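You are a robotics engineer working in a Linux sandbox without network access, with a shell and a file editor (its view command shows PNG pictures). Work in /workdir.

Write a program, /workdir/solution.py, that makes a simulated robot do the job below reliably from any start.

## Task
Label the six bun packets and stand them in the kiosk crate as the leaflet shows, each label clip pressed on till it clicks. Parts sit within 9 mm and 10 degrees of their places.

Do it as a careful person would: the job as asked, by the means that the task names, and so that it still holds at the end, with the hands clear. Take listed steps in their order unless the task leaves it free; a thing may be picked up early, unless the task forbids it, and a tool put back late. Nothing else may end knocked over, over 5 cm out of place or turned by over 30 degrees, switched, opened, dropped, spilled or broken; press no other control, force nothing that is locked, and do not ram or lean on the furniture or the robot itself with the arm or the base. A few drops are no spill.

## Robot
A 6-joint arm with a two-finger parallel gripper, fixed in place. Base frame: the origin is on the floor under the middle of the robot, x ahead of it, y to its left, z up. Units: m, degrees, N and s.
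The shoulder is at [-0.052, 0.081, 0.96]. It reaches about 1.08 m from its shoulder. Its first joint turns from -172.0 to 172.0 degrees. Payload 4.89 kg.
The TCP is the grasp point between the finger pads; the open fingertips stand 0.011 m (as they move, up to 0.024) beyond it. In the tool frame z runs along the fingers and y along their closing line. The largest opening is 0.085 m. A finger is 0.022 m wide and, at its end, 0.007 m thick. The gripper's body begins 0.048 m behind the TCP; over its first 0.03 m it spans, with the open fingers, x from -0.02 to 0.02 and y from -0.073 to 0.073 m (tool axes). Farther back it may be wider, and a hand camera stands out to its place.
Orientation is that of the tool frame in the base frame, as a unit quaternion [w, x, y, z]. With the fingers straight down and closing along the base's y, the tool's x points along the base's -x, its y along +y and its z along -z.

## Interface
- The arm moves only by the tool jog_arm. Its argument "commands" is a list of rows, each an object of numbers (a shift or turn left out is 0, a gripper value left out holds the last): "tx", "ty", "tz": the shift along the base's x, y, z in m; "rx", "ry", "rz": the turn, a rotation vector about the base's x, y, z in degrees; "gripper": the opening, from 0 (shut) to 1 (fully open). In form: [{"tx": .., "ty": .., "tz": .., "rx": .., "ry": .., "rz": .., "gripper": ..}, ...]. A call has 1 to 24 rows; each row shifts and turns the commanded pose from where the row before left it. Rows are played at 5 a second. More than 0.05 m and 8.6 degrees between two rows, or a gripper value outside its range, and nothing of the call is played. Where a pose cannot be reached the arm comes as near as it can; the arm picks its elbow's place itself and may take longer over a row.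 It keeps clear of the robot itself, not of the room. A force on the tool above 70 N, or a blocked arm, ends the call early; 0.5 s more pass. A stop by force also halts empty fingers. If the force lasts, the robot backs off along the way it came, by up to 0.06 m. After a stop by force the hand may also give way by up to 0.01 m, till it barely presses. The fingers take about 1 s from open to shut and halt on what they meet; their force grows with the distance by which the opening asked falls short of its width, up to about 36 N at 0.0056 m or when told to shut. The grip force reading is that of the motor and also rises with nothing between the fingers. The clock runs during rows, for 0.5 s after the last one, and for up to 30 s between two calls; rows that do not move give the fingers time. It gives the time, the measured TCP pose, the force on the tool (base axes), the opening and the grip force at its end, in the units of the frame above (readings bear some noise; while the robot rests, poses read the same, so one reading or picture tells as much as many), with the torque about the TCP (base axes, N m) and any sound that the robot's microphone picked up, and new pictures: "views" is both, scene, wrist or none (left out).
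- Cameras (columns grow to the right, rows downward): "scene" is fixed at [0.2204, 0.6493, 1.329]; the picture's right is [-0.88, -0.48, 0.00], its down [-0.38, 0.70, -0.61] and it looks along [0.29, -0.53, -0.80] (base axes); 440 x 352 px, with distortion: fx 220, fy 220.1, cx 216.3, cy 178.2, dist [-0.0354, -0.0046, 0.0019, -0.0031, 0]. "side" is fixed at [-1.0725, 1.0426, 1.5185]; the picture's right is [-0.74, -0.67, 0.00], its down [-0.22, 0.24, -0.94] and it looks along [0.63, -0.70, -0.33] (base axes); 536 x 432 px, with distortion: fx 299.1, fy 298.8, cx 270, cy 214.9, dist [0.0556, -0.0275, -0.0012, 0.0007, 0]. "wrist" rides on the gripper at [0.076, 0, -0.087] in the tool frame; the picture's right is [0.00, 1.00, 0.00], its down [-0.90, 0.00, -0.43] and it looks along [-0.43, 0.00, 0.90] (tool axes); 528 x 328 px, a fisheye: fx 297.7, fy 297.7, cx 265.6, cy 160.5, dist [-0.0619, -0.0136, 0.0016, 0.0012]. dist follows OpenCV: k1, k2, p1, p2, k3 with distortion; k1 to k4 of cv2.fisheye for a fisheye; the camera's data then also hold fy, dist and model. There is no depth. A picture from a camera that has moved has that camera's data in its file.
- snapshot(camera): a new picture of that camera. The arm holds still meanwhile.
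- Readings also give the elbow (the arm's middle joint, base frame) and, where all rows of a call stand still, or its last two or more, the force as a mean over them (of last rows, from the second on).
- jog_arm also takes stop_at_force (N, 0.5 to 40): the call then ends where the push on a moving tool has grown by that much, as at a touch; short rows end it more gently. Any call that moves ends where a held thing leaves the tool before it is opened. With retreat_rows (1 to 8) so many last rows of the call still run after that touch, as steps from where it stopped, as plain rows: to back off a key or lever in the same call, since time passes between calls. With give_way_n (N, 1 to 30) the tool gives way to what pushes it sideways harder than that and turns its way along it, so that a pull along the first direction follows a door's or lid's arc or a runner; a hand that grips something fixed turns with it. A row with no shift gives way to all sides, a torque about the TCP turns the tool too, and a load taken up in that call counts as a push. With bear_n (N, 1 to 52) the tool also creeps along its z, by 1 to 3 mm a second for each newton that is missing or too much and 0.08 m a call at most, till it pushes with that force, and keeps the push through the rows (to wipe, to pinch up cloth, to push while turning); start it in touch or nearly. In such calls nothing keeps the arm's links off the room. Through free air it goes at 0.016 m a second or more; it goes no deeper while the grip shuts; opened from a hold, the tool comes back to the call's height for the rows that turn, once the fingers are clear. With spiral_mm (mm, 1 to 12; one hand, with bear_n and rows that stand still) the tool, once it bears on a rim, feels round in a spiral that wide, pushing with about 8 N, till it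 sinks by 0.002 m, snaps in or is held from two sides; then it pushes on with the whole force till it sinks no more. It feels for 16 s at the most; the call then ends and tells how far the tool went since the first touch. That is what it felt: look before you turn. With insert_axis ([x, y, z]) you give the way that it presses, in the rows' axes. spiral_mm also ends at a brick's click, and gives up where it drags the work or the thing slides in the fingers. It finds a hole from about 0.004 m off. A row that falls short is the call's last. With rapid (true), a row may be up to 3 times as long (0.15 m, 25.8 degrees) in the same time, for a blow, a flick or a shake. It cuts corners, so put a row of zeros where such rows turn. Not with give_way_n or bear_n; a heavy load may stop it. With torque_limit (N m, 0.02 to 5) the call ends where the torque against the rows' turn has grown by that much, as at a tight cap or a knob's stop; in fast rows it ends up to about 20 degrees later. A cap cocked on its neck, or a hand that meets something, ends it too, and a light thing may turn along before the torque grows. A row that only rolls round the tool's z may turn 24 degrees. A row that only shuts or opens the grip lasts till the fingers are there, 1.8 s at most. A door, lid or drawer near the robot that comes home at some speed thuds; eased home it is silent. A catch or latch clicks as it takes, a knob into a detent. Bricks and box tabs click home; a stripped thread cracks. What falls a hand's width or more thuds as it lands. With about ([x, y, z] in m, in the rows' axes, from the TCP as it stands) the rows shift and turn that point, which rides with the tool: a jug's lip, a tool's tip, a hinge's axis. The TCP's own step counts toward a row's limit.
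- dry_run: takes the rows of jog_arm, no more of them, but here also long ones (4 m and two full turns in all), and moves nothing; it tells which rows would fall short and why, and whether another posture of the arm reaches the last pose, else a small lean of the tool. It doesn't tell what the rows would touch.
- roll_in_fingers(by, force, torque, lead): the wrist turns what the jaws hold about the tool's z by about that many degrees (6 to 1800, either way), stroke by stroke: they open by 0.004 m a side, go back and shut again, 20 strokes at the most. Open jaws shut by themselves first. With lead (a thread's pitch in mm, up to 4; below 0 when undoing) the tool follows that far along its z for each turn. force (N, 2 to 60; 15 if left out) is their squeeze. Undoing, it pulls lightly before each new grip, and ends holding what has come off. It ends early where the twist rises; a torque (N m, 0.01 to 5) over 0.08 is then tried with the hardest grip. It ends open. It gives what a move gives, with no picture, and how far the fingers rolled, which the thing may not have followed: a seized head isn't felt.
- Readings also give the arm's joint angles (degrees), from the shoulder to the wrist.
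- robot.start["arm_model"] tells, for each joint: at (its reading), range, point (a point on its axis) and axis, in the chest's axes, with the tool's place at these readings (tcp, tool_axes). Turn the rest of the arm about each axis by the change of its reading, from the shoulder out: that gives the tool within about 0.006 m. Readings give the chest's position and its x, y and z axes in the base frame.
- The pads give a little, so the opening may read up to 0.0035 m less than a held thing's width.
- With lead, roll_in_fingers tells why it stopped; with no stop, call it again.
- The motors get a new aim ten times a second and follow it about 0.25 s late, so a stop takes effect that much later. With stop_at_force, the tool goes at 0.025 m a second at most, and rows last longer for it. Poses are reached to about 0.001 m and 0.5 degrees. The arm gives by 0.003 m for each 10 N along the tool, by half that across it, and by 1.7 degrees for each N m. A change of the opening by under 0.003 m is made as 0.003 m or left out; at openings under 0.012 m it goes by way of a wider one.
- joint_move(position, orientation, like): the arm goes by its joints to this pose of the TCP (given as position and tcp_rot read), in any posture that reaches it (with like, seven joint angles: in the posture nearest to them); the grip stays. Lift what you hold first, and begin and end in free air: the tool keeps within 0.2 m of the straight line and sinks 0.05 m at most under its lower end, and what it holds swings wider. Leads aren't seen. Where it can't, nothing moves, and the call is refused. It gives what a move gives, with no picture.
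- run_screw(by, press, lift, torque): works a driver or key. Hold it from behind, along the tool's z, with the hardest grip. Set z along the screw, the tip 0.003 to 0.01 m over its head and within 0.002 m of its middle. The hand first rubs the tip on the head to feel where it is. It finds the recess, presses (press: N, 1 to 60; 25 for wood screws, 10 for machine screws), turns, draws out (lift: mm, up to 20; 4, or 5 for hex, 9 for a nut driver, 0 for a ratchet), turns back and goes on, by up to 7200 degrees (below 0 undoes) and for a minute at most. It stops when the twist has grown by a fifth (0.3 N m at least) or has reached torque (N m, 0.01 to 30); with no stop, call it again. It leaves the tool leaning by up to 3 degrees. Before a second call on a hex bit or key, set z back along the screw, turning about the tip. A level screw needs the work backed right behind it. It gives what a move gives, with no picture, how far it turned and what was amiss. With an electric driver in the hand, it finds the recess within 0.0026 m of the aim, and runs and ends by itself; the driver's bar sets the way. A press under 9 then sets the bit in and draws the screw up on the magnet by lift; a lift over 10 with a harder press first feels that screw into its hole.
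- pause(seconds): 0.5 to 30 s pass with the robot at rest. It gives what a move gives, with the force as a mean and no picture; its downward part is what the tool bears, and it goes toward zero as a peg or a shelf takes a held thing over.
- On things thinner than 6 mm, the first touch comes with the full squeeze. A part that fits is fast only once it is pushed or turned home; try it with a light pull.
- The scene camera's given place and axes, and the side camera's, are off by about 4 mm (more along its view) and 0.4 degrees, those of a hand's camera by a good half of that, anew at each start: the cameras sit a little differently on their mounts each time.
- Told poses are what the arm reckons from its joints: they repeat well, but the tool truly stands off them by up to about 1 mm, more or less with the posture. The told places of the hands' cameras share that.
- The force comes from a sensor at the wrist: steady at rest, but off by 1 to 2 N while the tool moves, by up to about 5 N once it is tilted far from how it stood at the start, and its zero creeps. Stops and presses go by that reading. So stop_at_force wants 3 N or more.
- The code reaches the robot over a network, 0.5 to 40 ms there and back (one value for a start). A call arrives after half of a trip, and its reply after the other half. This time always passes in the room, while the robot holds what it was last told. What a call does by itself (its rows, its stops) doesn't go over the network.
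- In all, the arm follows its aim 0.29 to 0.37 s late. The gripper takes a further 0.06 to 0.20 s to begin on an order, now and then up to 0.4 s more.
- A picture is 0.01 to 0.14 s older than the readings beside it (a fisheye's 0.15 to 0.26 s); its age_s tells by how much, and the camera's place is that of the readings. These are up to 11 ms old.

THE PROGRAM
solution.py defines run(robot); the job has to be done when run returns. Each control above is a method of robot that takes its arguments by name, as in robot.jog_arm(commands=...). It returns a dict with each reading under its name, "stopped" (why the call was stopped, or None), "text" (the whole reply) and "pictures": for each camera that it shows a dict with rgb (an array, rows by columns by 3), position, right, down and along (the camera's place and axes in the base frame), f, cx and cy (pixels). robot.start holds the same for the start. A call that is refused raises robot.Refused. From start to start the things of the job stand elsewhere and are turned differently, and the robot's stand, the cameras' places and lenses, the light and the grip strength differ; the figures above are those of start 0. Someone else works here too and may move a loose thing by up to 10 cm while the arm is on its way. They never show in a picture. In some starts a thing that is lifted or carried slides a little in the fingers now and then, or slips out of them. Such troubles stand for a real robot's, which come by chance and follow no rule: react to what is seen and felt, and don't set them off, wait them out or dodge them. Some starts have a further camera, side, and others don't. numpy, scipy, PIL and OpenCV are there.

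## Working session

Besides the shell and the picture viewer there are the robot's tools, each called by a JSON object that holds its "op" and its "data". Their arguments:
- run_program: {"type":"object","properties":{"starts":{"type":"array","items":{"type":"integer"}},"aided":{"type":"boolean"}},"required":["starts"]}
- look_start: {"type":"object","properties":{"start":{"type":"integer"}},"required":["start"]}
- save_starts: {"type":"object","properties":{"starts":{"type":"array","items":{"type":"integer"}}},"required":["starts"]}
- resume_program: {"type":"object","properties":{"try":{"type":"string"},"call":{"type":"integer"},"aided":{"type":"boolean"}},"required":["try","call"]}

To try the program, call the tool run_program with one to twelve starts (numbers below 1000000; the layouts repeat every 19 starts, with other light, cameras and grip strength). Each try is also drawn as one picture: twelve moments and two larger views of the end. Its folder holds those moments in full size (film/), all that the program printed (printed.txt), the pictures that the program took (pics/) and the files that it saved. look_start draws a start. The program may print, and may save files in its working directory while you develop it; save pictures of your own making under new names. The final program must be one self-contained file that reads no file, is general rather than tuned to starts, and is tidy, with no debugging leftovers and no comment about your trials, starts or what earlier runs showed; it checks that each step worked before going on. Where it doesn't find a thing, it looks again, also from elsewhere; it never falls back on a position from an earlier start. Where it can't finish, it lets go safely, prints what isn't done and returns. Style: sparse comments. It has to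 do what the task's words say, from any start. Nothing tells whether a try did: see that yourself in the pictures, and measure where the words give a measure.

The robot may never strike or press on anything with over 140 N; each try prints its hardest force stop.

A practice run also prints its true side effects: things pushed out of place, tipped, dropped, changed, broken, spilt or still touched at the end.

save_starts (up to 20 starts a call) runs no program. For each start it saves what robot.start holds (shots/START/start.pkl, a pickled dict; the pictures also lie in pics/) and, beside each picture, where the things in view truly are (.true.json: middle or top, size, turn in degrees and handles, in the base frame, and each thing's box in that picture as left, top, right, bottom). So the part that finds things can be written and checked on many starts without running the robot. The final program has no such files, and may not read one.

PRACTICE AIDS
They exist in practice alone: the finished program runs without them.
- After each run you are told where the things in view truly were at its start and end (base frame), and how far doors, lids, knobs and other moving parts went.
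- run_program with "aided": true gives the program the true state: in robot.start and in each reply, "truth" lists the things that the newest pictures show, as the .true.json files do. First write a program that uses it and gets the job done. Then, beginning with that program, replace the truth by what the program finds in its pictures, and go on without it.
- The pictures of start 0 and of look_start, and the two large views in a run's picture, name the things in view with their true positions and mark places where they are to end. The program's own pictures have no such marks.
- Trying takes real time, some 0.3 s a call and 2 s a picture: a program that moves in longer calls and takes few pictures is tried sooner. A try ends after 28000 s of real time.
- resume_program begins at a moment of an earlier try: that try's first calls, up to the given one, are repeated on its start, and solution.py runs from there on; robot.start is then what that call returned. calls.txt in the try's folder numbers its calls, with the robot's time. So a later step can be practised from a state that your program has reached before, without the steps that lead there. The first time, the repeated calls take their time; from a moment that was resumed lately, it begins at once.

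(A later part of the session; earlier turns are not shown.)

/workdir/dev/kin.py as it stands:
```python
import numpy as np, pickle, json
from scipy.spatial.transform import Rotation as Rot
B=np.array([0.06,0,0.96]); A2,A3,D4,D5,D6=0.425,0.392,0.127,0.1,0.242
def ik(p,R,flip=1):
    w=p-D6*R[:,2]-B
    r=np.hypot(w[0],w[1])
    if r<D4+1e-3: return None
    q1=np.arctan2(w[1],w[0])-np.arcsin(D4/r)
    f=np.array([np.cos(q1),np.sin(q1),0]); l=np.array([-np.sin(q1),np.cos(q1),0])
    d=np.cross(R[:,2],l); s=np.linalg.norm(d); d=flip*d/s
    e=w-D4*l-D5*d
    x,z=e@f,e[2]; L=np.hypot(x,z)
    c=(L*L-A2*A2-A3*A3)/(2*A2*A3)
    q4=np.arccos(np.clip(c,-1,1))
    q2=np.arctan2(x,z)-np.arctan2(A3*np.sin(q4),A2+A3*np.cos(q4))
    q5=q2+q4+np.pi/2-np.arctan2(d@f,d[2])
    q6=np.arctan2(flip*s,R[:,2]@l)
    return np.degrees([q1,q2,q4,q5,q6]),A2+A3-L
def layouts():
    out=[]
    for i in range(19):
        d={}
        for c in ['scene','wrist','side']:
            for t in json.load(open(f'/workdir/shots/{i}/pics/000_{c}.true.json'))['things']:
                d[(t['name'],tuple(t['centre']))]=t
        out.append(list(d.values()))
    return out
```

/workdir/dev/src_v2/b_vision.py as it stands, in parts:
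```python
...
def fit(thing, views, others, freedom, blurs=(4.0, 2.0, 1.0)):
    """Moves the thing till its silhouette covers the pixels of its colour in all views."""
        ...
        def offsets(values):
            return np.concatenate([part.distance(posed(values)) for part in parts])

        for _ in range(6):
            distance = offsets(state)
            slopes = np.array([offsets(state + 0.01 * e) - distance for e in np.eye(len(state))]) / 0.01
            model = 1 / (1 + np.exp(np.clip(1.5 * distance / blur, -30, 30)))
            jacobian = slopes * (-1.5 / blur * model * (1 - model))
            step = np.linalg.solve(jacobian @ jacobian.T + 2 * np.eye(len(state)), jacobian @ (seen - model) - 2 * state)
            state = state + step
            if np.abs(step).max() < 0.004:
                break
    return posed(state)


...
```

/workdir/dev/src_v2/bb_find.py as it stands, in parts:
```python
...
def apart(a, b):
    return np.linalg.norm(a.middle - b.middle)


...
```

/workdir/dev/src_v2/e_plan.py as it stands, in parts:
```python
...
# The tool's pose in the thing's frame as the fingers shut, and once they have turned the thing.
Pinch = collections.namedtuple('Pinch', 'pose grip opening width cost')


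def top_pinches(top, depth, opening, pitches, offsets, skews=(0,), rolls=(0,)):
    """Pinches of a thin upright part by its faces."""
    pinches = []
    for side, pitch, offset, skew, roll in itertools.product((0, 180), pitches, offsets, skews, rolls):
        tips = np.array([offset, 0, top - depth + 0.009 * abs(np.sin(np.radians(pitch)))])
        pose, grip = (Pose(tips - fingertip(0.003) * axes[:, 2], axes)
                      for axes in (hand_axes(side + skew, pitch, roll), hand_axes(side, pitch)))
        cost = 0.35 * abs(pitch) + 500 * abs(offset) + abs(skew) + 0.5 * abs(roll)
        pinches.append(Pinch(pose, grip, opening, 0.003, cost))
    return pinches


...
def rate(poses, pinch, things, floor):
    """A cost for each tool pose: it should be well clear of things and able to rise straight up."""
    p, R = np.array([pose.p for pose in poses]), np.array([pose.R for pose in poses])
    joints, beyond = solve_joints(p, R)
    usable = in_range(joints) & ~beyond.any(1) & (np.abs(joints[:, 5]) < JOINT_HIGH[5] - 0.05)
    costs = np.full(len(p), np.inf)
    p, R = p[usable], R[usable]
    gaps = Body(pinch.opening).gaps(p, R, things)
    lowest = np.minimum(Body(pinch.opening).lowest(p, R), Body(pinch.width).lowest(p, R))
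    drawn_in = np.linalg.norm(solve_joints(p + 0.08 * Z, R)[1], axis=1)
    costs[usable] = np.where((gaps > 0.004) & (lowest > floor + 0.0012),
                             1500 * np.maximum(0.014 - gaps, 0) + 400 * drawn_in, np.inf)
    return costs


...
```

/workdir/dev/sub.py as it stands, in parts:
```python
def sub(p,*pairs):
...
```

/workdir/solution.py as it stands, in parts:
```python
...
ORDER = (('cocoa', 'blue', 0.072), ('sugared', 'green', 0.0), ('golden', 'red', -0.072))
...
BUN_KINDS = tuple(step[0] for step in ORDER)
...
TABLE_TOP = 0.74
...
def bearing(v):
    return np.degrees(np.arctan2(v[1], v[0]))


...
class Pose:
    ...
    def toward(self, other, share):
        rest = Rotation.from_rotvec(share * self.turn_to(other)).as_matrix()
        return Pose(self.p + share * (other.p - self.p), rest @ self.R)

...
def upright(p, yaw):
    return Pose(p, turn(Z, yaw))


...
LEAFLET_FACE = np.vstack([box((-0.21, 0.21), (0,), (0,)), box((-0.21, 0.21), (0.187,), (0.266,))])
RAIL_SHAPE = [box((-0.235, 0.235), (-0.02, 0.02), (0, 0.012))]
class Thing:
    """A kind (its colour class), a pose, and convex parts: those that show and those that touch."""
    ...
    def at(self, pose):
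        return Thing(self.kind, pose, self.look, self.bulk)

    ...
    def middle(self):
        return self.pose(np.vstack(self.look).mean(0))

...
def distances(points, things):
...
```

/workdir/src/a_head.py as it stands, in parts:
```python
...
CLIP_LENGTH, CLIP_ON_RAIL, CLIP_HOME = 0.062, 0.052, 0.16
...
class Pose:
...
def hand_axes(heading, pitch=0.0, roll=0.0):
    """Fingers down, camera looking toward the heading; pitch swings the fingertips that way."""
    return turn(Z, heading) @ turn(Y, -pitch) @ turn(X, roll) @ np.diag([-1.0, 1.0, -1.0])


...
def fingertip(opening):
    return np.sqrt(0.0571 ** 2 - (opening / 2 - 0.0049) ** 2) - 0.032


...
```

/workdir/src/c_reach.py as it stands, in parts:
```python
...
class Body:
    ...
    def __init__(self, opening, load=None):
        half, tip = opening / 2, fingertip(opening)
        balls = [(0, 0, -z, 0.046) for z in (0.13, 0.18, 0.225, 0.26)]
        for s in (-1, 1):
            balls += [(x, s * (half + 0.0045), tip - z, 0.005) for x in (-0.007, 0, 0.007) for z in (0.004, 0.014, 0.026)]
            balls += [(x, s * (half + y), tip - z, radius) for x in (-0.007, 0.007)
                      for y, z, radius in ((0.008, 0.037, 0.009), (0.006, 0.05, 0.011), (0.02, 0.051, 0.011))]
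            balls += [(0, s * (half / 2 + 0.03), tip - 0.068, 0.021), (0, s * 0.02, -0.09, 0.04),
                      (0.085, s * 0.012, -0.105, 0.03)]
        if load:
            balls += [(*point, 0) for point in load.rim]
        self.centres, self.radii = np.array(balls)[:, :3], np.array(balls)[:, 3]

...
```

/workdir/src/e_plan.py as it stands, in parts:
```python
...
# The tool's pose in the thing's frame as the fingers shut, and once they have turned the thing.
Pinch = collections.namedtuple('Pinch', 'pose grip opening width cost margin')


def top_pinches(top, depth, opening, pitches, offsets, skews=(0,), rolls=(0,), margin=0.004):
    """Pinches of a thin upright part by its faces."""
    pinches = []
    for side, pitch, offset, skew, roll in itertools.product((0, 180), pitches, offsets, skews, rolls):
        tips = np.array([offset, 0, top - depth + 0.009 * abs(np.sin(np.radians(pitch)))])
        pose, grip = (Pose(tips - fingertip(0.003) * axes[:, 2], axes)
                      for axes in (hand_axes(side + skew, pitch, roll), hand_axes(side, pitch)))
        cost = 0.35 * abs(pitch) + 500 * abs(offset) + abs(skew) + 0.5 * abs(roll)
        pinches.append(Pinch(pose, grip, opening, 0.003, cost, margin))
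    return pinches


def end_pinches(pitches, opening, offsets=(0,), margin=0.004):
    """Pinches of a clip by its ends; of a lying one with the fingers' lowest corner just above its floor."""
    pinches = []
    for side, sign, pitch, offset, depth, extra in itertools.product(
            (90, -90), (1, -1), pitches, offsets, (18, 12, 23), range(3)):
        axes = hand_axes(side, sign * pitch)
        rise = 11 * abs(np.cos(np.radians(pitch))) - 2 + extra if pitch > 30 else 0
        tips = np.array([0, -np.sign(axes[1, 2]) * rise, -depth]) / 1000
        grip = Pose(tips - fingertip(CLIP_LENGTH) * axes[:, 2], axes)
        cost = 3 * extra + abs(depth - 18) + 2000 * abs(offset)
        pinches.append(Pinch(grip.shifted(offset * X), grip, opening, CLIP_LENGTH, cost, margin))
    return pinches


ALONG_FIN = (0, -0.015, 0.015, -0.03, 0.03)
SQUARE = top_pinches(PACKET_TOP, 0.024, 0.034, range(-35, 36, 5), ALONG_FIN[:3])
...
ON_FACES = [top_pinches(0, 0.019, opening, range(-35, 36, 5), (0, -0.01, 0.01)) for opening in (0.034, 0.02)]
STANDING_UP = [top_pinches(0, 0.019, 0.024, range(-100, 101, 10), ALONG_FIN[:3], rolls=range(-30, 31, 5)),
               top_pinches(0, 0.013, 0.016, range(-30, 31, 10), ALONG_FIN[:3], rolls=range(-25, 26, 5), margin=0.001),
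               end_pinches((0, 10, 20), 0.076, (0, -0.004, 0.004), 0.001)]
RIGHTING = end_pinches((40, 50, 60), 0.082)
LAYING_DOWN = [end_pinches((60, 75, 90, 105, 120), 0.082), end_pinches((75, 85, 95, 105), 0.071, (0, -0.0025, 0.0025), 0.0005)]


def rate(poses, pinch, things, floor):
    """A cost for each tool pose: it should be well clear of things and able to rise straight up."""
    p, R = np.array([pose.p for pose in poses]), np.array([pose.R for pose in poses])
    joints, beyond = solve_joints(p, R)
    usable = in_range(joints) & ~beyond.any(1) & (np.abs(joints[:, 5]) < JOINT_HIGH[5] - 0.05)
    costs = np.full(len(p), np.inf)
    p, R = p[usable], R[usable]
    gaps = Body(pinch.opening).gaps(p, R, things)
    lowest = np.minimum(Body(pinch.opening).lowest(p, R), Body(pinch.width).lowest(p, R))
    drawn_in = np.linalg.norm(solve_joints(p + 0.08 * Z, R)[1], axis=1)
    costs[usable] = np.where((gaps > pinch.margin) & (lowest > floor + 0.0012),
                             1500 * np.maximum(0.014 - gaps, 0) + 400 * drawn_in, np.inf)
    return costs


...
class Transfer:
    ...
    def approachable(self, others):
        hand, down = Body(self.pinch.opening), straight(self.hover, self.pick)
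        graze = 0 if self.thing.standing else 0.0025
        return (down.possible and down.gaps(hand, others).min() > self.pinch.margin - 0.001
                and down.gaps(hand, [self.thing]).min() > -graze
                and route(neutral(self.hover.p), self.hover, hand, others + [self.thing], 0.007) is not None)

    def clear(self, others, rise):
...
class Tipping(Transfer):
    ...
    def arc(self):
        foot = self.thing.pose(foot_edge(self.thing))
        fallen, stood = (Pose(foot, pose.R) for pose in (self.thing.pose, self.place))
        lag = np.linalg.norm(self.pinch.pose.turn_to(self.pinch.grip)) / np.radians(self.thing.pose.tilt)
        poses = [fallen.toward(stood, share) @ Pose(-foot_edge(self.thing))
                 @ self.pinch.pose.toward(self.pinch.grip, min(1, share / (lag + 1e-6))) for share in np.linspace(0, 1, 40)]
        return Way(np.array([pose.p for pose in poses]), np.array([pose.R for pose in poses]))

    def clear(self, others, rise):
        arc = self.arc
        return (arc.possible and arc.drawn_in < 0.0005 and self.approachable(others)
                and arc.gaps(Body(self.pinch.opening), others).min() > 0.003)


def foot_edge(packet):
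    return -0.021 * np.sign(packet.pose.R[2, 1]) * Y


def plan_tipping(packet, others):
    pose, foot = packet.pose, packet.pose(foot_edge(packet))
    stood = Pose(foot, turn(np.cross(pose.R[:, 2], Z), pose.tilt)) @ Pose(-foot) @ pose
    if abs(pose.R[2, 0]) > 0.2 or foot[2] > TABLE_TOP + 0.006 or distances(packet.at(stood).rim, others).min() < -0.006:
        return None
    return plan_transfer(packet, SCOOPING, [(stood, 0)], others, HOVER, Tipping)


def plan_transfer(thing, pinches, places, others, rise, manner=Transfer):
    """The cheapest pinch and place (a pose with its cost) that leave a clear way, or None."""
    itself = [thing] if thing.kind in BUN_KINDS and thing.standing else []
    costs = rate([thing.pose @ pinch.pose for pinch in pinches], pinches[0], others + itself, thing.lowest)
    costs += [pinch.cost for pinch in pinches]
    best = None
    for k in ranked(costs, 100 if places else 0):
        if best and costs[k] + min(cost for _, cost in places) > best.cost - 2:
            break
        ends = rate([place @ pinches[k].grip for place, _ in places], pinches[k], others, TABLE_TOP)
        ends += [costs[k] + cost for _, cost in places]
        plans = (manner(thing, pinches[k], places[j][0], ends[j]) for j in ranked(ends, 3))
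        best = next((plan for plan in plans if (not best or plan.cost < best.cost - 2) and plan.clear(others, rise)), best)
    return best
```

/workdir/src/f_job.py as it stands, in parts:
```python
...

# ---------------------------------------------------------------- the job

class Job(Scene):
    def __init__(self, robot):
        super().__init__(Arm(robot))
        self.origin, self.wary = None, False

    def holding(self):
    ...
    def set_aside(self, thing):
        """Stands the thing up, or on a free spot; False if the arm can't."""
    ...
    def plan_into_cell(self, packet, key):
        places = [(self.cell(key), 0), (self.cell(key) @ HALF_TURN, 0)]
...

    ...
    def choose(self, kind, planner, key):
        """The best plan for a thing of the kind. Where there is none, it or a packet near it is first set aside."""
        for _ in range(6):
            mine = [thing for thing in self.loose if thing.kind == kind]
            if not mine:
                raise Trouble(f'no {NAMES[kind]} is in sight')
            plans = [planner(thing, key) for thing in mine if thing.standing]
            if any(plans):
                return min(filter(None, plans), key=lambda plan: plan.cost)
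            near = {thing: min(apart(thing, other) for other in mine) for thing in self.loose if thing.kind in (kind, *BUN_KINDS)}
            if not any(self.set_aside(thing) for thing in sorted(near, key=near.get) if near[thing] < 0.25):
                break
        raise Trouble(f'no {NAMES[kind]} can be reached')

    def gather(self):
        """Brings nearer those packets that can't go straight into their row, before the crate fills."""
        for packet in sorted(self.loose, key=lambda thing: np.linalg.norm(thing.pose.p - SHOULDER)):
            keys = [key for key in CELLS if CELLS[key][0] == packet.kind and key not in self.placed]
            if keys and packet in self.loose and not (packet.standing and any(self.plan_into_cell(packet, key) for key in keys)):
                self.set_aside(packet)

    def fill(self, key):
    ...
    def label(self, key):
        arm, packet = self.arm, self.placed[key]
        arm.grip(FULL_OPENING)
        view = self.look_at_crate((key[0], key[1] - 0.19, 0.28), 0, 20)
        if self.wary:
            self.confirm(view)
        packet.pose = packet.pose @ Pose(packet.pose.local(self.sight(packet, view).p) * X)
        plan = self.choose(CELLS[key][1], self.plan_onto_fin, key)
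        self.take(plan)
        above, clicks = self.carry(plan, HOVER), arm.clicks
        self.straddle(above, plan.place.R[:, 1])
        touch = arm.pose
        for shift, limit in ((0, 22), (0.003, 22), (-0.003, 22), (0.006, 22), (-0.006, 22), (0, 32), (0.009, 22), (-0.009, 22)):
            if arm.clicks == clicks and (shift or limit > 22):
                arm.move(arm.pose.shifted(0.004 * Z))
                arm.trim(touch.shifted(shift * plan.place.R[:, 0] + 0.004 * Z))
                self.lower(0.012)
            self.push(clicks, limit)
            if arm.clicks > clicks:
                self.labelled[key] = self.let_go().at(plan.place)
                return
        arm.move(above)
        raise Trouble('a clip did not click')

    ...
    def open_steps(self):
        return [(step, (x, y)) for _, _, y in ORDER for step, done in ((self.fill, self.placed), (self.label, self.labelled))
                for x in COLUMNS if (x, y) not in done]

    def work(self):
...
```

```bash
cd /workdir && cat src/bb_find.py; cat dev/mk.py; cat dev/z_debug.py; cat dev/drop.py
```

```text
# ---------------------------------------------------------------- finding packets and clips

AREA = (-0.72, 0.45), (-0.33, 0.42)


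def apart(a, b):
    return np.linalg.norm(a.middle - b.middle)


def guesses(kind, views, others, frame, xs, ys, heights, reach, step):
    """Upright poses at which the views show the colour at the given heights and out to both ends."""
    layers = [evidence(views, kind, level_grid(frame, xs, ys, z, step), others) for z in heights]
    column = np.prod(layers, 0) ** (1 / len(layers))
    yaws = np.arange(0, 180, 10)
    scores = []
    for yaw in yaws:
        ends = [ndimage.shift(column, s * reach / step * direction(yaw)[:2], order=1) for s in (-1, 1)]
        scores.append(np.sqrt(ends[0] * ends[1]) * (0.7 + 0.3 * column))
    score, best = np.max(scores, 0), np.argmax(scores, 0)
    grid = level_grid(frame, xs, ys, 0, step)
    return [upright(grid[spot], frame.yaw + yaws[best[spot]])
            for spot in peaks(score * (score > 0.3), int(0.04 / step) | 1, 5)]


def settle(things, views, fixed, freedom):
    """Fits each thing in turn, the others hiding parts of it."""
    things = list(things)
    for i, thing in enumerate(things):
        things[i] = fit(thing, views, fixed + things[:i] + things[i + 1:], freedom)
    return things


def find_packets(views, frame, wanted, known):
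    """Standing packets around the frame, beside the known things; wanted tells how many of each kind."""
    found = []
    for _ in range(3):
        rated = []
        for kind in set(wanted):
            if wanted.count(kind) > sum(packet.kind == kind for packet in found):
                others = known + found
                for pose in guesses(kind, views, others, frame, *AREA, (0.035, 0.085), 0.029, 0.006):
                    packet = fit(Thing(kind, pose), views, others, STANDING, (5.0, 2.5))
                    match, pixels = agreement(packet, views, others)
                    if match > 0.4 and pixels > 500:
                        rated.append((match, packet))
        for _, packet in sorted(rated, key=lambda pair: -pair[0]):
            room = wanted.count(packet.kind) - sum(other.kind == packet.kind for other in found)
            if room and all(apart(packet, other) > 0.042 for other in known + found):
                found.append(packet)
        found = settle(found, views, known, STANDING)
        found = [p for p in found if agreement(p, views, known + [q for q in found if q is not p])[0] > 0.5]
        if len(found) == len(wanted):
            break
    return found


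def find_in_cell(kind, cell, views, known):
    """A packet that stands in the cell."""
    tops, others = Thing(kind, cell, UPPER_BUNS), known + [Thing(kind, cell, LOWER_BUNS)]
    if agreement(tops, views, others)[0] > 0.35:
        packet = fit(Thing(kind, cell), views, known, STANDING)
        if np.linalg.norm(packet.pose.p - cell.p) < 0.011 and agreement(packet, views, known)[0] > 0.5:
            return packet
    return None


def find_clips(views, frame, wanted, known):
    """Clips that stand on the rail in front of the crate."""
    found = []
    for kind in CLIP_KINDS:
        for pose in guesses(kind, views, known, frame, (-0.5, 0.42), (-0.36, 0.0), (0.027, 0.048), 0.022, 0.004):
            clip = fit(Thing(kind, pose.shifted(CLIP_ON_RAIL * Z)), views, known, STANDING)
            room = wanted.count(kind) - sum(other.kind == kind for other in found)
            if room and agreement(clip, views, known)[0] > 0.75 and all(apart(clip, other) > 0.04 for other in found):
                found.append(clip.at(facing(clip.pose, frame)))
    return found


def rail_under(clips):
    middle = np.mean([clip.pose.p for clip in clips], 0)
    return Thing('cocoa', upright((*middle[:2], TABLE_TOP), bearing(sum(clip.pose.R[:, 0] for clip in clips))), RAIL_SHAPE, RAIL_SHAPE)


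def colour_spots(kind, views, frame, known, kept_free):
    """Where the colour shows on the table or in the crate, apart from the known things."""
    grid = np.stack([level_grid(frame, *AREA, z, 0.008) for z in (0.005, 0.025, 0.05, 0.085, 0.12, 0.15)])
    score = ndimage.uniform_filter(evidence(views, kind, grid, known), (1, 3, 3))
    score[(score < 0.25) | (distances(grid, known + kept_free) < 0.002)] = 0
    return [grid[spot] for spot in peaks(score, (11, 19, 19), 3)]


def find_stray(kind, spot, views, known):
    """The thing near the spot, in whatever pose it has come to rest, but for the turns that look alike."""
    middle = Thing(kind, Pose()).middle
    marks = (BUN_CENTRES if kind in BUN_KINDS else box((-0.024, 0.024), (0,), (-0.007, -0.023))) - middle
    ticks = np.arange(-24, 25) * 0.005
    volume = evidence(views, kind, (spot + box(ticks, ticks, ticks)).reshape(49, 49, 49, 3), known)
    volume = ndimage.gaussian_filter(volume ** 2, 2.0 if kind in BUN_KINDS else 0.7)
    middles = box(*[ticks[10:39:2]] * 3)
    rated = []
    for R in Rotation.random(500, random_state=0).as_matrix():
        cells = np.round((middles[:, None] + marks @ R.T) / 0.005).astype(int) + 24
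        score = volume[tuple(cells.T)].prod(0)
        rated.append((-score.max(), len(rated), Pose(spot + middles[score.argmax()] - R @ middle, R)))
    tries = [fit(Thing(kind, pose), views, known, ANY_WAY, (6.0, 3.0, 1.5)) for _, _, pose in sorted(rated)[:4]]
    stray = max(tries, key=lambda thing: agreement(thing, views, known)[0])
    match, pixels = agreement(stray, views, known)
    return stray if match > 0.5 and pixels > 800 else None


def at_rest(thing, floor):
    """The thing set flat on the face that it nearly lies on, and on the floor if it nearly touches that."""
    faces, within = ([X, Y, Z, -X, -Y], 6) if thing.kind in BUN_KINDS else ([Z, Y - 0.08 * Z, -Y - 0.08 * Z], 20)
    up = max(unit(faces) @ thing.pose.R.T, key=lambda face: face[2])
    lean = np.degrees(np.arccos(min(up[2], 1)))
    if lean < within:
        thing = thing.turned(turn(np.cross(up, Z), lean))
    return thing.at(thing.pose.shifted((floor - thing.lowest) * Z)) if abs(floor - thing.lowest) < 0.007 else thing


def look_alikes(thing, floor, known):
    """The thing in each pose that shows the same silhouette and that there is room for."""
    angles = range(0, 360, 90 if thing.kind in BUN_KINDS else 180)
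    alikes = [at_rest(thing.turned(turn(thing.pose.R[:, 1], angle)), floor) for angle in angles]
    return [t for t in alikes if t.lowest > floor - 0.015 and distances(t.pose(np.vstack(t.bulk)), known).min() > -0.012]


def top_sign(thing, views, known):
    """Greater with the thing's top at the right end: a clear fin ruffles the table behind it, a clip bears white script."""
    packet = thing.kind in BUN_KINDS
    xs, zs = (np.linspace(-0.052, 0.052, 50), np.linspace(0.13, 0.158, 15)) if packet else (
        np.linspace(-0.018, 0.018, 30), np.linspace(-0.012, -0.005, 8))
    total, weight = 0.0, 0.1
    for view in views:
        side = 0 if packet else 0.003 * np.sign(thing.pose.local(view.camera.p)[1])
        points = thing.pose(box(xs, (side,), zs))
        sights = points - view.camera.p
        shows = view.sample(view.clear, points) * np.abs(unit(sights) @ thing.pose.R[:, 1])
        shows[view.hidden(known, unit(sights), np.linalg.norm(sights, axis=1))] = 0
        if packet:
            shows *= view.sample(ndimage.minimum_filter(ndimage.median_filter(view.chance['table'], 7), 7), points)
            image = np.minimum(np.abs(view.light - cv2.GaussianBlur(view.light, (0, 0), 2)), 0.08)
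        else:
            image = view.rgb.min(-1) / 255
        total, weight = total + (shows * view.sample(image, points)).mean(), weight + shows.mean()
    return total / weight


def find_leaflet(views, frame, known):
    tries = [fit(Thing('paper', frame @ Pose((0, y, 0)), [LEAFLET_FACE]), views, known, (0.05, 0.02, 0, 0, 0, 0.1), (12, 6, 3))
             for y in (0.16, 0.21, 0.26)]
    return max(tries, key=lambda leaflet: agreement(leaflet, views, known)[0]).pose


def colour_zones(site, crate, leaflet):
    """Where colours are expected that others could be mistaken for."""
    behind = site(box((-0.35, 0.35), (0.12, 0.45), (0, 0.27)))
    return {'table': site(box((-1.2, 0.37), (-0.27, 0.47), (0,))), 'wood': crate(CRATE_SOLID),
            'pink': site(box((-0.95, -0.56), (-0.25, 0.4), (0, 0.02))),
            'paper': leaflet(np.vstack([LEAFLET_FACE, LEAFLET_FACE * (1, 1, 0)])) if leaflet else behind}


def facing(pose, frame):
    """The pose or its half turn, whichever has its x along the frame's."""
    return pose if pose.R[:, 0] @ frame.R[:, 0] > 0 else pose @ HALF_TURN


import glob,sys
src=''.join(open(f).read() for f in sorted(glob.glob('/workdir/src/*.py')))
if 'final' not in sys.argv: src+=open('/workdir/dev/z_debug.py').read()
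for a in sys.argv[1:]:
    if a.endswith('.py'): src+=open(a).read()
open('/workdir/solution.py','w').write(src); compile(src,'solution.py','exec'); print(len(src.splitlines()),'lines')


# ======== DEBUG (development only)
import pickle as _pk, time as _tm
np.set_printoptions(precision=4, suppress=True, linewidth=200)
_LOG = open('log.txt', 'w'); _N = [0]; _TRUTH = [None]; _T = [0]; _JOB = [None]; _SEEN = {}; _PEAK = [0]
def _log(*a): print(f'[{_T[0]:.0f}]', *a, file=_LOG, flush=True)
_std = ('time','position','tcp_rot','wrist_force','mean force','torque','grip_w','grasp_f','joint','elbow','chest','truth','picture')
_note = Arm.note
def _n(self, reply):
    _note(self, reply); _T[0] = reply.get('time', 0); _PEAK[0] = max(_PEAK[0], self.force[2])
    extra = [l for l in self.text.split('\n') if l and not l.startswith(_std)]
    extra = [l for l in extra if 'as much as was asked' not in l]
    if extra: _log('   reply', extra[:3], self.pose.p, self.force)
Arm.note = _n
class _R:
    def __init__(s, r): s.r = r; s.start = r.start
    def jog_arm(s, **k): return s.r.jog_arm(**k)
    def snapshot(s, **k):
        r = s.r.snapshot(**k); s.pic = r['pictures'][k['camera']]; _TRUTH[0] = r.get('truth'); return r
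    def __getattr__(s, n): return getattr(s.r, n)
_look = Arm.look
def _l(self, zones):
    v = _look(self, zones); _N[0] += 1; j = _JOB[0]
    pz = lambda t: (t.kind, t.pose.p, t.pose.R, 'rail' if t in j.rail else 'loose' if t in j.loose else '')
    _pk.dump(dict(pic=self.robot.pic, p=self.pose.p, R=self.pose.R, opening=self.opening, truth=_TRUTH[0], zones=zones,
                  site=(j.site.p, j.site.R) if j.site else None, fixtures=[(t.kind, t.pose.p, t.pose.R, t.bulk) for t in j.fixtures],
                  mount=(self.lens.mount.p, self.lens.mount.R), cast=self.lens.cast, things=[pz(t) for t in j.things()], load=pz(j.load) if j.load else None), open(f'v{_N[0]:03d}.pkl', 'wb'))
    _log('   view', _N[0])
    mine = j.things() + ([j.load.at(self.pose @ j.load.pose)] if j.load else [])
    for t in _TRUTH[0] or []:
        k = t['name'].split()[0]
        if j.rail and ('packet' in t['name'] or 'clip' in t['name'] or 'crate' in t['name']):
            cs = [q.pose([0, 0, 0.079 if k in BUN_KINDS else 0.036 if k == 'wooden' else -0.015]) for q in mine if q.kind == {'wooden': 'wood'}.get(k, k) and q not in j.rail]
            e = min([np.linalg.norm(t['centre'] - c) for c in cs] + [9])
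            key = (t['name'], *np.round(t['centre'], 2))
            if (e > 0.008 or t['tilt'] > 5) and key not in _SEEN:
                _SEEN[key] = 1; _log('   OFF', t['name'], t['centre'], 'yaw', t['yaw'], 'tilt', t['tilt'], f'by {e:.3f}')
    return v
Arm.look = _l
def _true(kind, pose):
    c = pose([0, 0, 0.079 if kind in BUN_KINDS else -0.015])
    ts = [t for t in _TRUTH[0] or [] if t['name'].startswith(kind) and ('packet' in t['name'] or 'clip' in t['name'])]
    if not ts: return ''
    t = min(ts, key=lambda t: np.linalg.norm(t['centre'] - c))
    return f"true-est {((t['centre'] - c) @ pose.R * 1000).round(1)} yaw {wrap(t['yaw'] - pose.yaw, 180):.1f} tilt {t['tilt']}/{pose.tilt:.1f}"
def _d(a):
    if isinstance(a, Thing): return f'{a.kind}@{a.pose.p.round(3)}' + ('' if a.standing else f' TILT {a.pose.tilt:.0f} z {a.pose.R[:, 2].round(2)}')
    if isinstance(a, Transfer): return f'{_d(a.thing)} pitch {Pose(R=a.pinch.grip.R @ np.diag([-1, 1, -1])).tilt:.0f} open {a.pinch.opening} mis {np.degrees(np.linalg.norm(a.pinch.pose.turn_to(a.pinch.grip))):.0f} cost {a.cost:.0f} to {a.place.p.round(3)}'
    if isinstance(a, Pose): return str(a.p.round(4))
    if isinstance(a, View): return 'view'
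    return str(a)
def _wrap(name, after=None, quiet=False):
    f = getattr(Job, name)
    def g(self, *a, **k):
        _JOB[0] = self; t0 = _tm.process_time()
        if not quiet: _log(name, *map(_d, a))
        try: r = f(self, *a, **k)
        except Trouble as e: _log('  !!', name, e); raise
        if after: _log('  ->', name, after(self, r, *a), f'cpu {_tm.process_time() - t0:.0f}' if _tm.process_time() - t0 > 8 else '')
        return r
    setattr(Job, name, g)
def _pushed(j, r, *a):
    p = _PEAK[0]; _PEAK[0] = -9
    return f'clicks {j.arm.clicks} z {j.arm.pose.p[2]} peak {p}'
_wrap('locate_crate'); _wrap('fill'); _wrap('label'); _wrap('free_hand'); _wrap('tip_up', lambda j, r, *a: f'{j.arm.opening} {j.arm.force}'); _wrap('finish')
_wrap('survey', lambda j, r: f'missing {j.missing()} placed {len(j.placed)} crate {j.crate.pose.p} {j.crate.pose.yaw:.1f} mount {j.arm.lens.mount.p}')
_wrap('examine', lambda j, r, *a: f'{r} missing {j.missing()} last {[_d(t) for t in j.loose[-1:]]} {j.loose[-1].pose([0, 0, 0.079 if j.loose[-1].kind in BUN_KINDS else -0.015]) if r else ""}')
_wrap('sight', lambda j, r, t, *a: f'{t.kind} moved {((r.p - t.pose.p) @ r.R * 1000).round(1)} {wrap(r.yaw - t.pose.yaw):.1f} {_true(t.kind, r)}', True)
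_wrap('take', lambda j, r, *a: f'width {j.arm.opening} F {j.arm.force}')
_wrap('carry', lambda j, r, p, *a: f'shift {((j.load.pose.p - p.load.pose.p) @ j.load.pose.R * 1000).round(1)[0]} {_true(j.load.kind, j.arm.pose @ j.load.pose)}', True)
_wrap('lower', lambda j, r, d: f'{r:.4f} of {d:.3f} F {j.arm.force}', True)
_wrap('set_aside', lambda j, r, *a: r); _wrap('push', _pushed, True)
_run = run
def run(robot):
    _run(_R(robot)); _log('end')
_bo = Job.back_off
def _b(self, plan, reason):
    _log('   back_off width', self.arm.opening, 'F', self.arm.force, 'off', (self.arm.pose.p - plan.pick.p) * 1000); _bo(self, plan, reason)
Job.back_off = _b


# ======== DROP HOOK (development only)
_rng = [None]; _drops = [0]; DROP_P, DROP_MAX = 0.3, 3
_go = Scene.go
def _dgo(self, goal):
    if _rng[0] is None: _rng[0] = np.random.default_rng(int(self.arm.robot.start['pictures']['wrist']['rgb'].sum()) + 1)
    if not (self.load and _drops[0] < DROP_MAX and _rng[0].random() < DROP_P): return _go(self, goal)
    _drops[0] += 1; arm = self.arm; play = arm.play
    def cut(rows, **o):
        n = int(_rng[0].uniform(0.2, 1) * len(rows)); rows = rows[:n]
        k = max(len(rows) - 3, 0); op = (arm.opening + 0.012) / FULL_OPENING
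        rows = rows[:k] + [dict(r, gripper=min(op, 1)) for r in rows[k:]]
        head, tail = rows[:-20], rows[-20:]
        if head: play(head)
        play(tail); _log('   DROP', self.load.kind, arm.pose.p); del arm.play
        arm.grip(0)
        raise Trouble('dropped on purpose')
    arm.play = cut
    return _go(self, goal)
Scene.go = _dgo
```

```bash
cd /workdir && cp -r src dev/src_v3 && cat dev/sub.py && cat > /tmp/e.py <<'EOF'
from sub import sub
p='/workdir/src/e_plan.py'
sub(p,"'pose grip opening width cost margin')","'pose grip opening width cost')")
sub(p,"skews=(0,), rolls=(0,), margin=0.004):","skews=(0,), rolls=(0,)):")
sub(p,"opening, 0.003, cost, margin))","opening, 0.003, cost))")
sub(p,("def end_pinches(","ALONG_FIN = "),'''def end_pinches(pitches, opening):
    """Pinches of a lying clip by its ends, with the fingers' lowest corner just above its floor."""
    pinches = []
    for side, sign, pitch, depth, extra in itertools.product((90, -90), (1, -1), pitches, (18, 12, 23), range(3)):
        axes = hand_axes(side, sign * pitch)
        rise = 11 * abs(np.cos(np.radians(pitch))) - 2 + extra
        tips = np.array([0, -np.sign(axes[1, 2]) * rise, -depth]) / 1000
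        grip = Pose(tips - fingertip(CLIP_LENGTH) * axes[:, 2], axes)
        pinches.append(Pinch(grip, grip, opening, CLIP_LENGTH, 3 * extra + abs(depth - 18)))
    return pinches


''')
EOF
cd dev && python3 - <<'EOF'
print(open('/workdir/dev/sub.py').read())
EOF
```

```text
def sub(p,*pairs):
    p='/workdir/'+p; s=open(p).read()
    for a,b in zip(pairs[::2],pairs[1::2]):
        if isinstance(a,tuple):
            i=s.index(a[0]); j=s.index(a[1],i) if a[1] else len(s); s=s[:i]+b+s[j:]
        else:
            assert s.count(a)==1,(p,a,s.count(a)); s=s.replace(a,b)
    open(p,'w').write(s)
def sub(p,*pairs):
    p='/workdir/'+p; s=open(p).read()
    for a,b in zip(pairs[::2],pairs[1::2]):
        if isinstance(a,tuple):
            i=s.index(a[0]); j=s.index(a[1],i) if a[1] else len(s); s=s[:i]+b+s[j:]
        else:
            assert s.count(a)==1,(p,a,s.count(a)); s=s.replace(a,b)
    open(p,'w').write(s)
```

```bash
cd /workdir && cat > /tmp/e.py <<'EOF'
from sub import sub
p='src/e_plan.py'
sub(p,"'pose grip opening width cost margin')","'pose grip opening width cost')",
 "skews=(0,), rolls=(0,), margin=0.004):","skews=(0,), rolls=(0,)):",
 "opening, 0.003, cost, margin))","opening, 0.003, cost))",
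 ("def end_pinches(","ALONG_FIN = "),'''def end_pinches(pitches, opening):
    """Pinches of a clip by its ends; of a lying one with the fingers' lowest corner just above its floor."""
    pinches = []
    for side, sign, pitch, depth, extra in itertools.product((90, -90), (1, -1), pitches, (18, 12, 23), range(3)):
        axes = hand_axes(side, sign * pitch)
        rise = 11 * abs(np.cos(np.radians(pitch))) - 2 + extra if pitch > 30 else 0
        tips = np.array([0, -np.sign(axes[1, 2]) * rise, -depth]) / 1000
        grip = Pose(tips - fingertip(CLIP_LENGTH) * axes[:, 2], axes)
        pinches.append(Pinch(grip, grip, opening, CLIP_LENGTH, 3 * extra + abs(depth - 18)))
    return pinches


''',
 ("STANDING_UP = [","def rate("),'''STANDING_UP = [top_pinches(0, 0.019, 0.024, range(-100, 101, 10), ALONG_FIN[:3], rolls=range(-30, 31, 5)),
               top_pinches(0, 0.013, 0.016, range(-30, 31, 10), ALONG_FIN[:3], rolls=range(-25, 26, 5)),
               end_pinches((0, 10, 20), 0.074)]
RIGHTING = end_pinches((40, 50, 60), 0.082)
LAYING_DOWN = [end_pinches((60, 75, 90, 105, 120), opening) for opening in (0.082, 0.072)]


''',
 "(gaps > pinch.margin)","(gaps > 0.004)",
 "> self.pinch.margin - 0.001","> 0.003",
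 '''        poses = [fallen.toward(stood, share) @ Pose(-foot_edge(self.thing))
                 @ self.pinch.pose.toward(self.pinch.grip, min(1, share / (lag + 1e-6))) for share in np.linspace(0, 1, 40)]
''','''        poses = [fallen.toward(stood, share) @ Pose(-foot_edge(self.thing))
                 @ self.pinch.pose.toward(self.pinch.grip, min(1, share / (lag + 1e-6)))
                 for share in np.linspace(0, 1, 40)]
''',
 '''    if abs(pose.R[2, 0]) > 0.2 or foot[2] > TABLE_TOP + 0.006 or distances(packet.at(stood).rim, others).min() < -0.006:
''','''    room = distances(packet.at(stood).rim, others).min()
    if abs(pose.R[2, 0]) > 0.2 or foot[2] > TABLE_TOP + 0.006 or room < -0.006:
''',
 '''        best = next((plan for plan in plans if (not best or plan.cost < best.cost - 2) and plan.clear(others, rise)), best)
''','''        better = (plan for plan in plans if not best or plan.cost < best.cost - 2)
        best = next((plan for plan in better if plan.clear(others, rise)), best)
''')
EOF
cd dev && python3 /tmp/e.py 2>&1 || (cp /tmp/e.py ./e_tmp.py && python3 e_tmp.py; rm e_tmp.py); cd /workdir; python3 dev/mk.py final; awk 'length>120{print FILENAME": "FNR": "length}' src/*.py; python3 - <<'EOF'
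import ast,re,collections
s=open('/workdir/solution.py').read()
t=ast.parse(s)
names=collections.Counter(re.findall(r'[A-Za-z_][A-Za-z_0-9]*',s))
defs=set()
for n in ast.walk(t):
    if isinstance(n,(ast.FunctionDef,ast.ClassDef)): defs.add(n.name)
    if isinstance(n,ast.Name) and isinstance(n.ctx,ast.Store): defs.add(n.id)
    if isinstance(n,ast.Attribute) and isinstance(n.ctx,ast.Store): defs.add(n.attr)
print([d for d in defs if names[d]<2])
EOF
python3 -m pyflakes solution.py 2>&1 | head
```

```text
Traceback (most recent call last):
  File "/tmp/e.py", line 1, in <module>
    from sub import sub
ModuleNotFoundError: No module named 'sub'
1609 lines
src/b_vision.py: 221: 121
src/bb_find.py: 81: 135
src/bb_find.py: 125: 121
src/bb_find.py: 129: 124
src/bb_find.py: 150: 127
src/c_reach.py: 78: 122
src/f_job.py: 369: 130
src/f_job.py: 378: 129
src/f_job.py: 417: 128
src/f_job.py: 447: 125
['__matmul__', '__getitem__', '__call__']
python3.13: No module named pyflakes
```

```bash
cd /workdir/dev && cat > e_tmp.py <<'EOF'
from sub import sub
sub('src/b_vision.py','''            step = np.linalg.solve(jacobian @ jacobian.T + 2 * np.eye(len(state)), jacobian @ (seen - model) - 2 * state)
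''','''            normal = jacobian @ jacobian.T + 2 * np.eye(len(state))
            step = np.linalg.solve(normal, jacobian @ (seen - model) - 2 * state)
''')
sub('src/bb_find.py','''    return Thing('cocoa', upright((*middle[:2], TABLE_TOP), bearing(sum(clip.pose.R[:, 0] for clip in clips))), RAIL_SHAPE, RAIL_SHAPE)
''','''    pose = upright((*middle[:2], TABLE_TOP), bearing(sum(clip.pose.R[:, 0] for clip in clips)))
    return Thing('cocoa', pose, RAIL_SHAPE, RAIL_SHAPE)
''',
'''def rail_under(clips):
''','''def rail_under(clips):
    """The rail that the clips stand on; it has the colour of the cocoa buns."""
''',
'''    return [t for t in alikes if t.lowest > floor - 0.015 and distances(t.pose(np.vstack(t.bulk)), known).min() > -0.012]
''','''    return [alike for alike in alikes
            if alike.lowest > floor - 0.015 and distances(alike.pose(np.vstack(alike.bulk)), known).min() > -0.012]
''',
'''"""Greater with the thing's top at the right end: a clear fin ruffles the table behind it, a clip bears white script."""''',
'''"""Greater with the top at the right end: a clear fin ruffles the table behind it, a clip bears white script."""''',
'''    tries = [fit(Thing('paper', frame @ Pose((0, y, 0)), [LEAFLET_FACE]), views, known, (0.05, 0.02, 0, 0, 0, 0.1), (12, 6, 3))
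             for y in (0.16, 0.21, 0.26)]
''','''    rough = [Thing('paper', frame @ Pose((0, y, 0)), [LEAFLET_FACE]) for y in (0.16, 0.21, 0.26)]
    tries = [fit(leaflet, views, known, (0.05, 0.02, 0, 0, 0, 0.1), (12, 6, 3)) for leaflet in rough]
''')
sub('src/c_reach.py','''            balls += [(x, s * (half + 0.0045), tip - z, 0.005) for x in (-0.007, 0, 0.007) for z in (0.004, 0.014, 0.026)]
''','''            balls += [(x, s * (half + 0.0045), tip - z, 0.005)
                      for x in (-0.007, 0, 0.007) for z in (0.004, 0.014, 0.026)]
''')
sub('src/f_job.py','''            near = {thing: min(apart(thing, other) for other in mine) for thing in self.loose if thing.kind in (kind, *BUN_KINDS)}
''','''            near = {thing: min(apart(thing, other) for other in mine)
                    for thing in self.loose if thing.kind in (kind, *BUN_KINDS)}
''',
'''            if keys and packet in self.loose and not (packet.standing and any(self.plan_into_cell(packet, key) for key in keys)):
                self.set_aside(packet)
''','''            plans = (self.plan_into_cell(packet, key) for key in keys)
            if keys and packet in self.loose and not (packet.standing and any(plans)):
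                self.set_aside(packet)
''',
'''        for shift, limit in ((0, 22), (0.003, 22), (-0.003, 22), (0.006, 22), (-0.006, 22), (0, 32), (0.009, 22), (-0.009, 22)):
''','''        for shift, limit in PRESSES:
''',
'''# ---------------------------------------------------------------- the job

''','''# ---------------------------------------------------------------- the job

# A clip clicks only near the middle of its fin: the shifts along it to try, each with its force.
PRESSES = ((0, 22), (0.003, 22), (-0.003, 22), (0.006, 22), (-0.006, 22), (0, 32), (0.009, 22), (-0.009, 22))


''',
'''        return [(step, (x, y)) for _, _, y in ORDER for step, done in ((self.fill, self.placed), (self.label, self.labelled))
                for x in COLUMNS if (x, y) not in done]
''','''        steps = ((self.fill, self.placed), (self.label, self.labelled))
        return [(step, (x, y)) for _, _, y in ORDER for step, done in steps for x in COLUMNS if (x, y) not in done]
''')
EOF
python3 e_tmp.py; rm e_tmp.py; cd /workdir; python3 dev/mk.py final; awk 'length>120{print FILENAME": "FNR": "length}' src/*.py; grep -n '#' solution.py; cat dev/t18.py | head -50
```

```text
1620 lines
18:# The leaflet's steps in their order: buns, clip colour, the row's y in the crate.
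37:# ---------------------------------------------------------------- geometry
206:# ---------------------------------------------------------------- pictures
208:# Weight, then mean, spread and correlations of log(R/G), log(B/G) and log brightness, all
209:# relative to the table top.
363:# ---------------------------------------------------------------- fitting things to pictures
395:# How far each of x, y, z (m) and the turns about them (rad) may move in a fit; 0 holds it.
470:# ---------------------------------------------------------------- the crate
472:# Bright top faces of the rim and dividers: the axis they run along, offset, width, half length, height.
567:# ---------------------------------------------------------------- finding packets and clips
737:# ---------------------------------------------------------------- the arm's geometry
915:# ---------------------------------------------------------------- moving the arm
978:# ---------------------------------------------------------------- choosing grips
982:# The tool's pose in the thing's frame as the fingers shut, and once they have turned the thing.
1130:# ---------------------------------------------------------------- what stands where
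1132:# Camera positions about the crate, with the heading relative to its y and the pitch.
1325:        # One poor view does not outweigh surveys that keep showing the thing there.
1358:# ---------------------------------------------------------------- the job
1360:# A clip clicks only near the middle of its fin: the shifts along it to try, each with its force.
1382:            # From a slanting view the distance is less sure than that of the survey.
from L import *
from kin import layouts
import sys
CR={}
for i in range(10):
    T=pickle.load(open(f'/workdir/runs/009_start{i}/truth.pkl','rb')); CR[i]=things(T)
Ls=layouts()
tilt=lambda q:Pose(R=q.pinch.grip.R@np.diag([-1,1,-1])).tilt
for i in range(19):
    th=CR.get(i) or things([t for t in Ls[i] if 'size' in t])
    cr=[t for t in th if t.kind=='wood']
    if not cr: print(i,'no crate'); continue
    cr=cr[0]; fx=fixtures(cr.pose,cr.pose@Pose((0,.2,0))); t0=time.time(); out=[]
    for p in [t for t in th if t.kind in BUN_KINDS and t.look is not RAIL_SHAPE]:
        y=ORDER[BUN_KINDS.index(p.kind)][2]; others=[t for t in th if t is not p]+fx
        pl=[plan_transfer(p,SQUARE,[(cr.pose@Pose((x,y,CRATE_FLOOR))@f,0) for f in (Pose(),HALF_TURN)],others,CELL_RISE) for x in COLUMNS]
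        s=f'{p.kind[:3]} '+'/'.join(f'{tilt(q):.0f}' if q else '-' for q in pl)
        if not any(pl):
            grid=level_grid(cr.pose,(-0.6,0.28),(-0.18,0.3),0,0.02).reshape(-1,3)
            room=np.min([distances(grid+z*Z,others) for z in (0.01,0.05)],0); far=np.linalg.norm((grid-SHOULDER)[:,:2],axis=1)
            costs=500*np.maximum(0.11-room,0)+200*np.maximum(far-0.83,0); costs[(room<0.075)|(far>0.93)]=np.inf
            spots=[(upright(grid[k],bearing(grid[k]-SHOULDER)+a+f),costs[k]) for k in ranked(costs,60) for a in (-30,0,30) for f in (0,180)]
            q=plan_transfer(p,SKEWED,spots,others,HOVER)
            s+=f' ASIDE '+(f'tilt {tilt(q):.0f} skew {wrap((q.pick@q.load.pose).yaw-p.pose.yaw,180):.0f} {"low" if q.pick.R[2,0]<0 else "top"}' if q else 'NONE')
        out.append(s)
    print(i,round(time.time()-t0,1),' | '.join(out))
```

```bash
cd /workdir/dev && python3 t18.py 2>&1 | cut -c1-200
```

```text
0 2.5 gol 35/35 | gol -/- ASIDE tilt 45 skew 24 top | sug -/- ASIDE tilt 60 skew -20 top | sug 0/0 | coc 20/0 | coc 20/0
1 1.2 gol 0/0 | gol 15/15 | sug -/- ASIDE tilt 55 skew 0 top | sug 0/0 | coc 0/0 | coc 25/25
2 1.3 gol 5/5 | gol 5/5 | sug 35/35 | sug 0/0 | coc 20/0 | coc 20/20
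3 1.4 gol 0/0 | gol 10/10 | sug 35/35 | sug 0/0 | coc 10/0 | coc 25/25
4 1.1 gol 0/0 | gol 0/0 | sug -/- ASIDE tilt 50 skew -16 low | sug 0/0 | coc 35/35 | coc 35/35
5 1.4 gol 0/0 | gol 0/0 | sug 20/20 | sug 0/0 | coc 0/0 | coc 0/0
6 1.4 gol 0/0 | gol 5/5 | sug 35/35 | sug 0/0 | coc 0/0 | coc 0/0
7 1.7 gol 0/0 | gol 5/5 | sug -/- ASIDE tilt 55 skew -4 top | sug 0/0 | coc 20/0 | coc -/- ASIDE tilt 55 skew 48 low
8 1.3 gol 0/0 | gol 10/10 | sug -/- ASIDE tilt 50 skew 8 low | sug 0/0 | coc 15/0 | coc 25/25
9 1.5 gol 0/0 | gol 20/20 | sug -/- ASIDE tilt 45 skew 4 top | sug 0/0 | coc 10/0 | coc 20/20
10 1.7 gol 0/0 | gol 0/0 | sug -/- ASIDE tilt 50 skew -8 top | sug 0/0 | coc 0/0 | coc 20/20
11 1.5 gol 0/0 | gol 0/0 | sug -/- ASIDE tilt 55 skew -8 top | sug 0/0 | coc 0/0 | coc 15/15
12 1.3 gol 0/0 | gol -/- ASIDE tilt 60 skew 8 top | sug 35/35 | sug 0/0 | coc 15/0 | coc 20/20
13 no crate
14 1.2 gol 0/0 | gol 0/0 | sug 10/10 | sug 0/0 | coc 0/0 | coc 0/0
15 no crate
16 no crate
17 no crate
18 no crate
```

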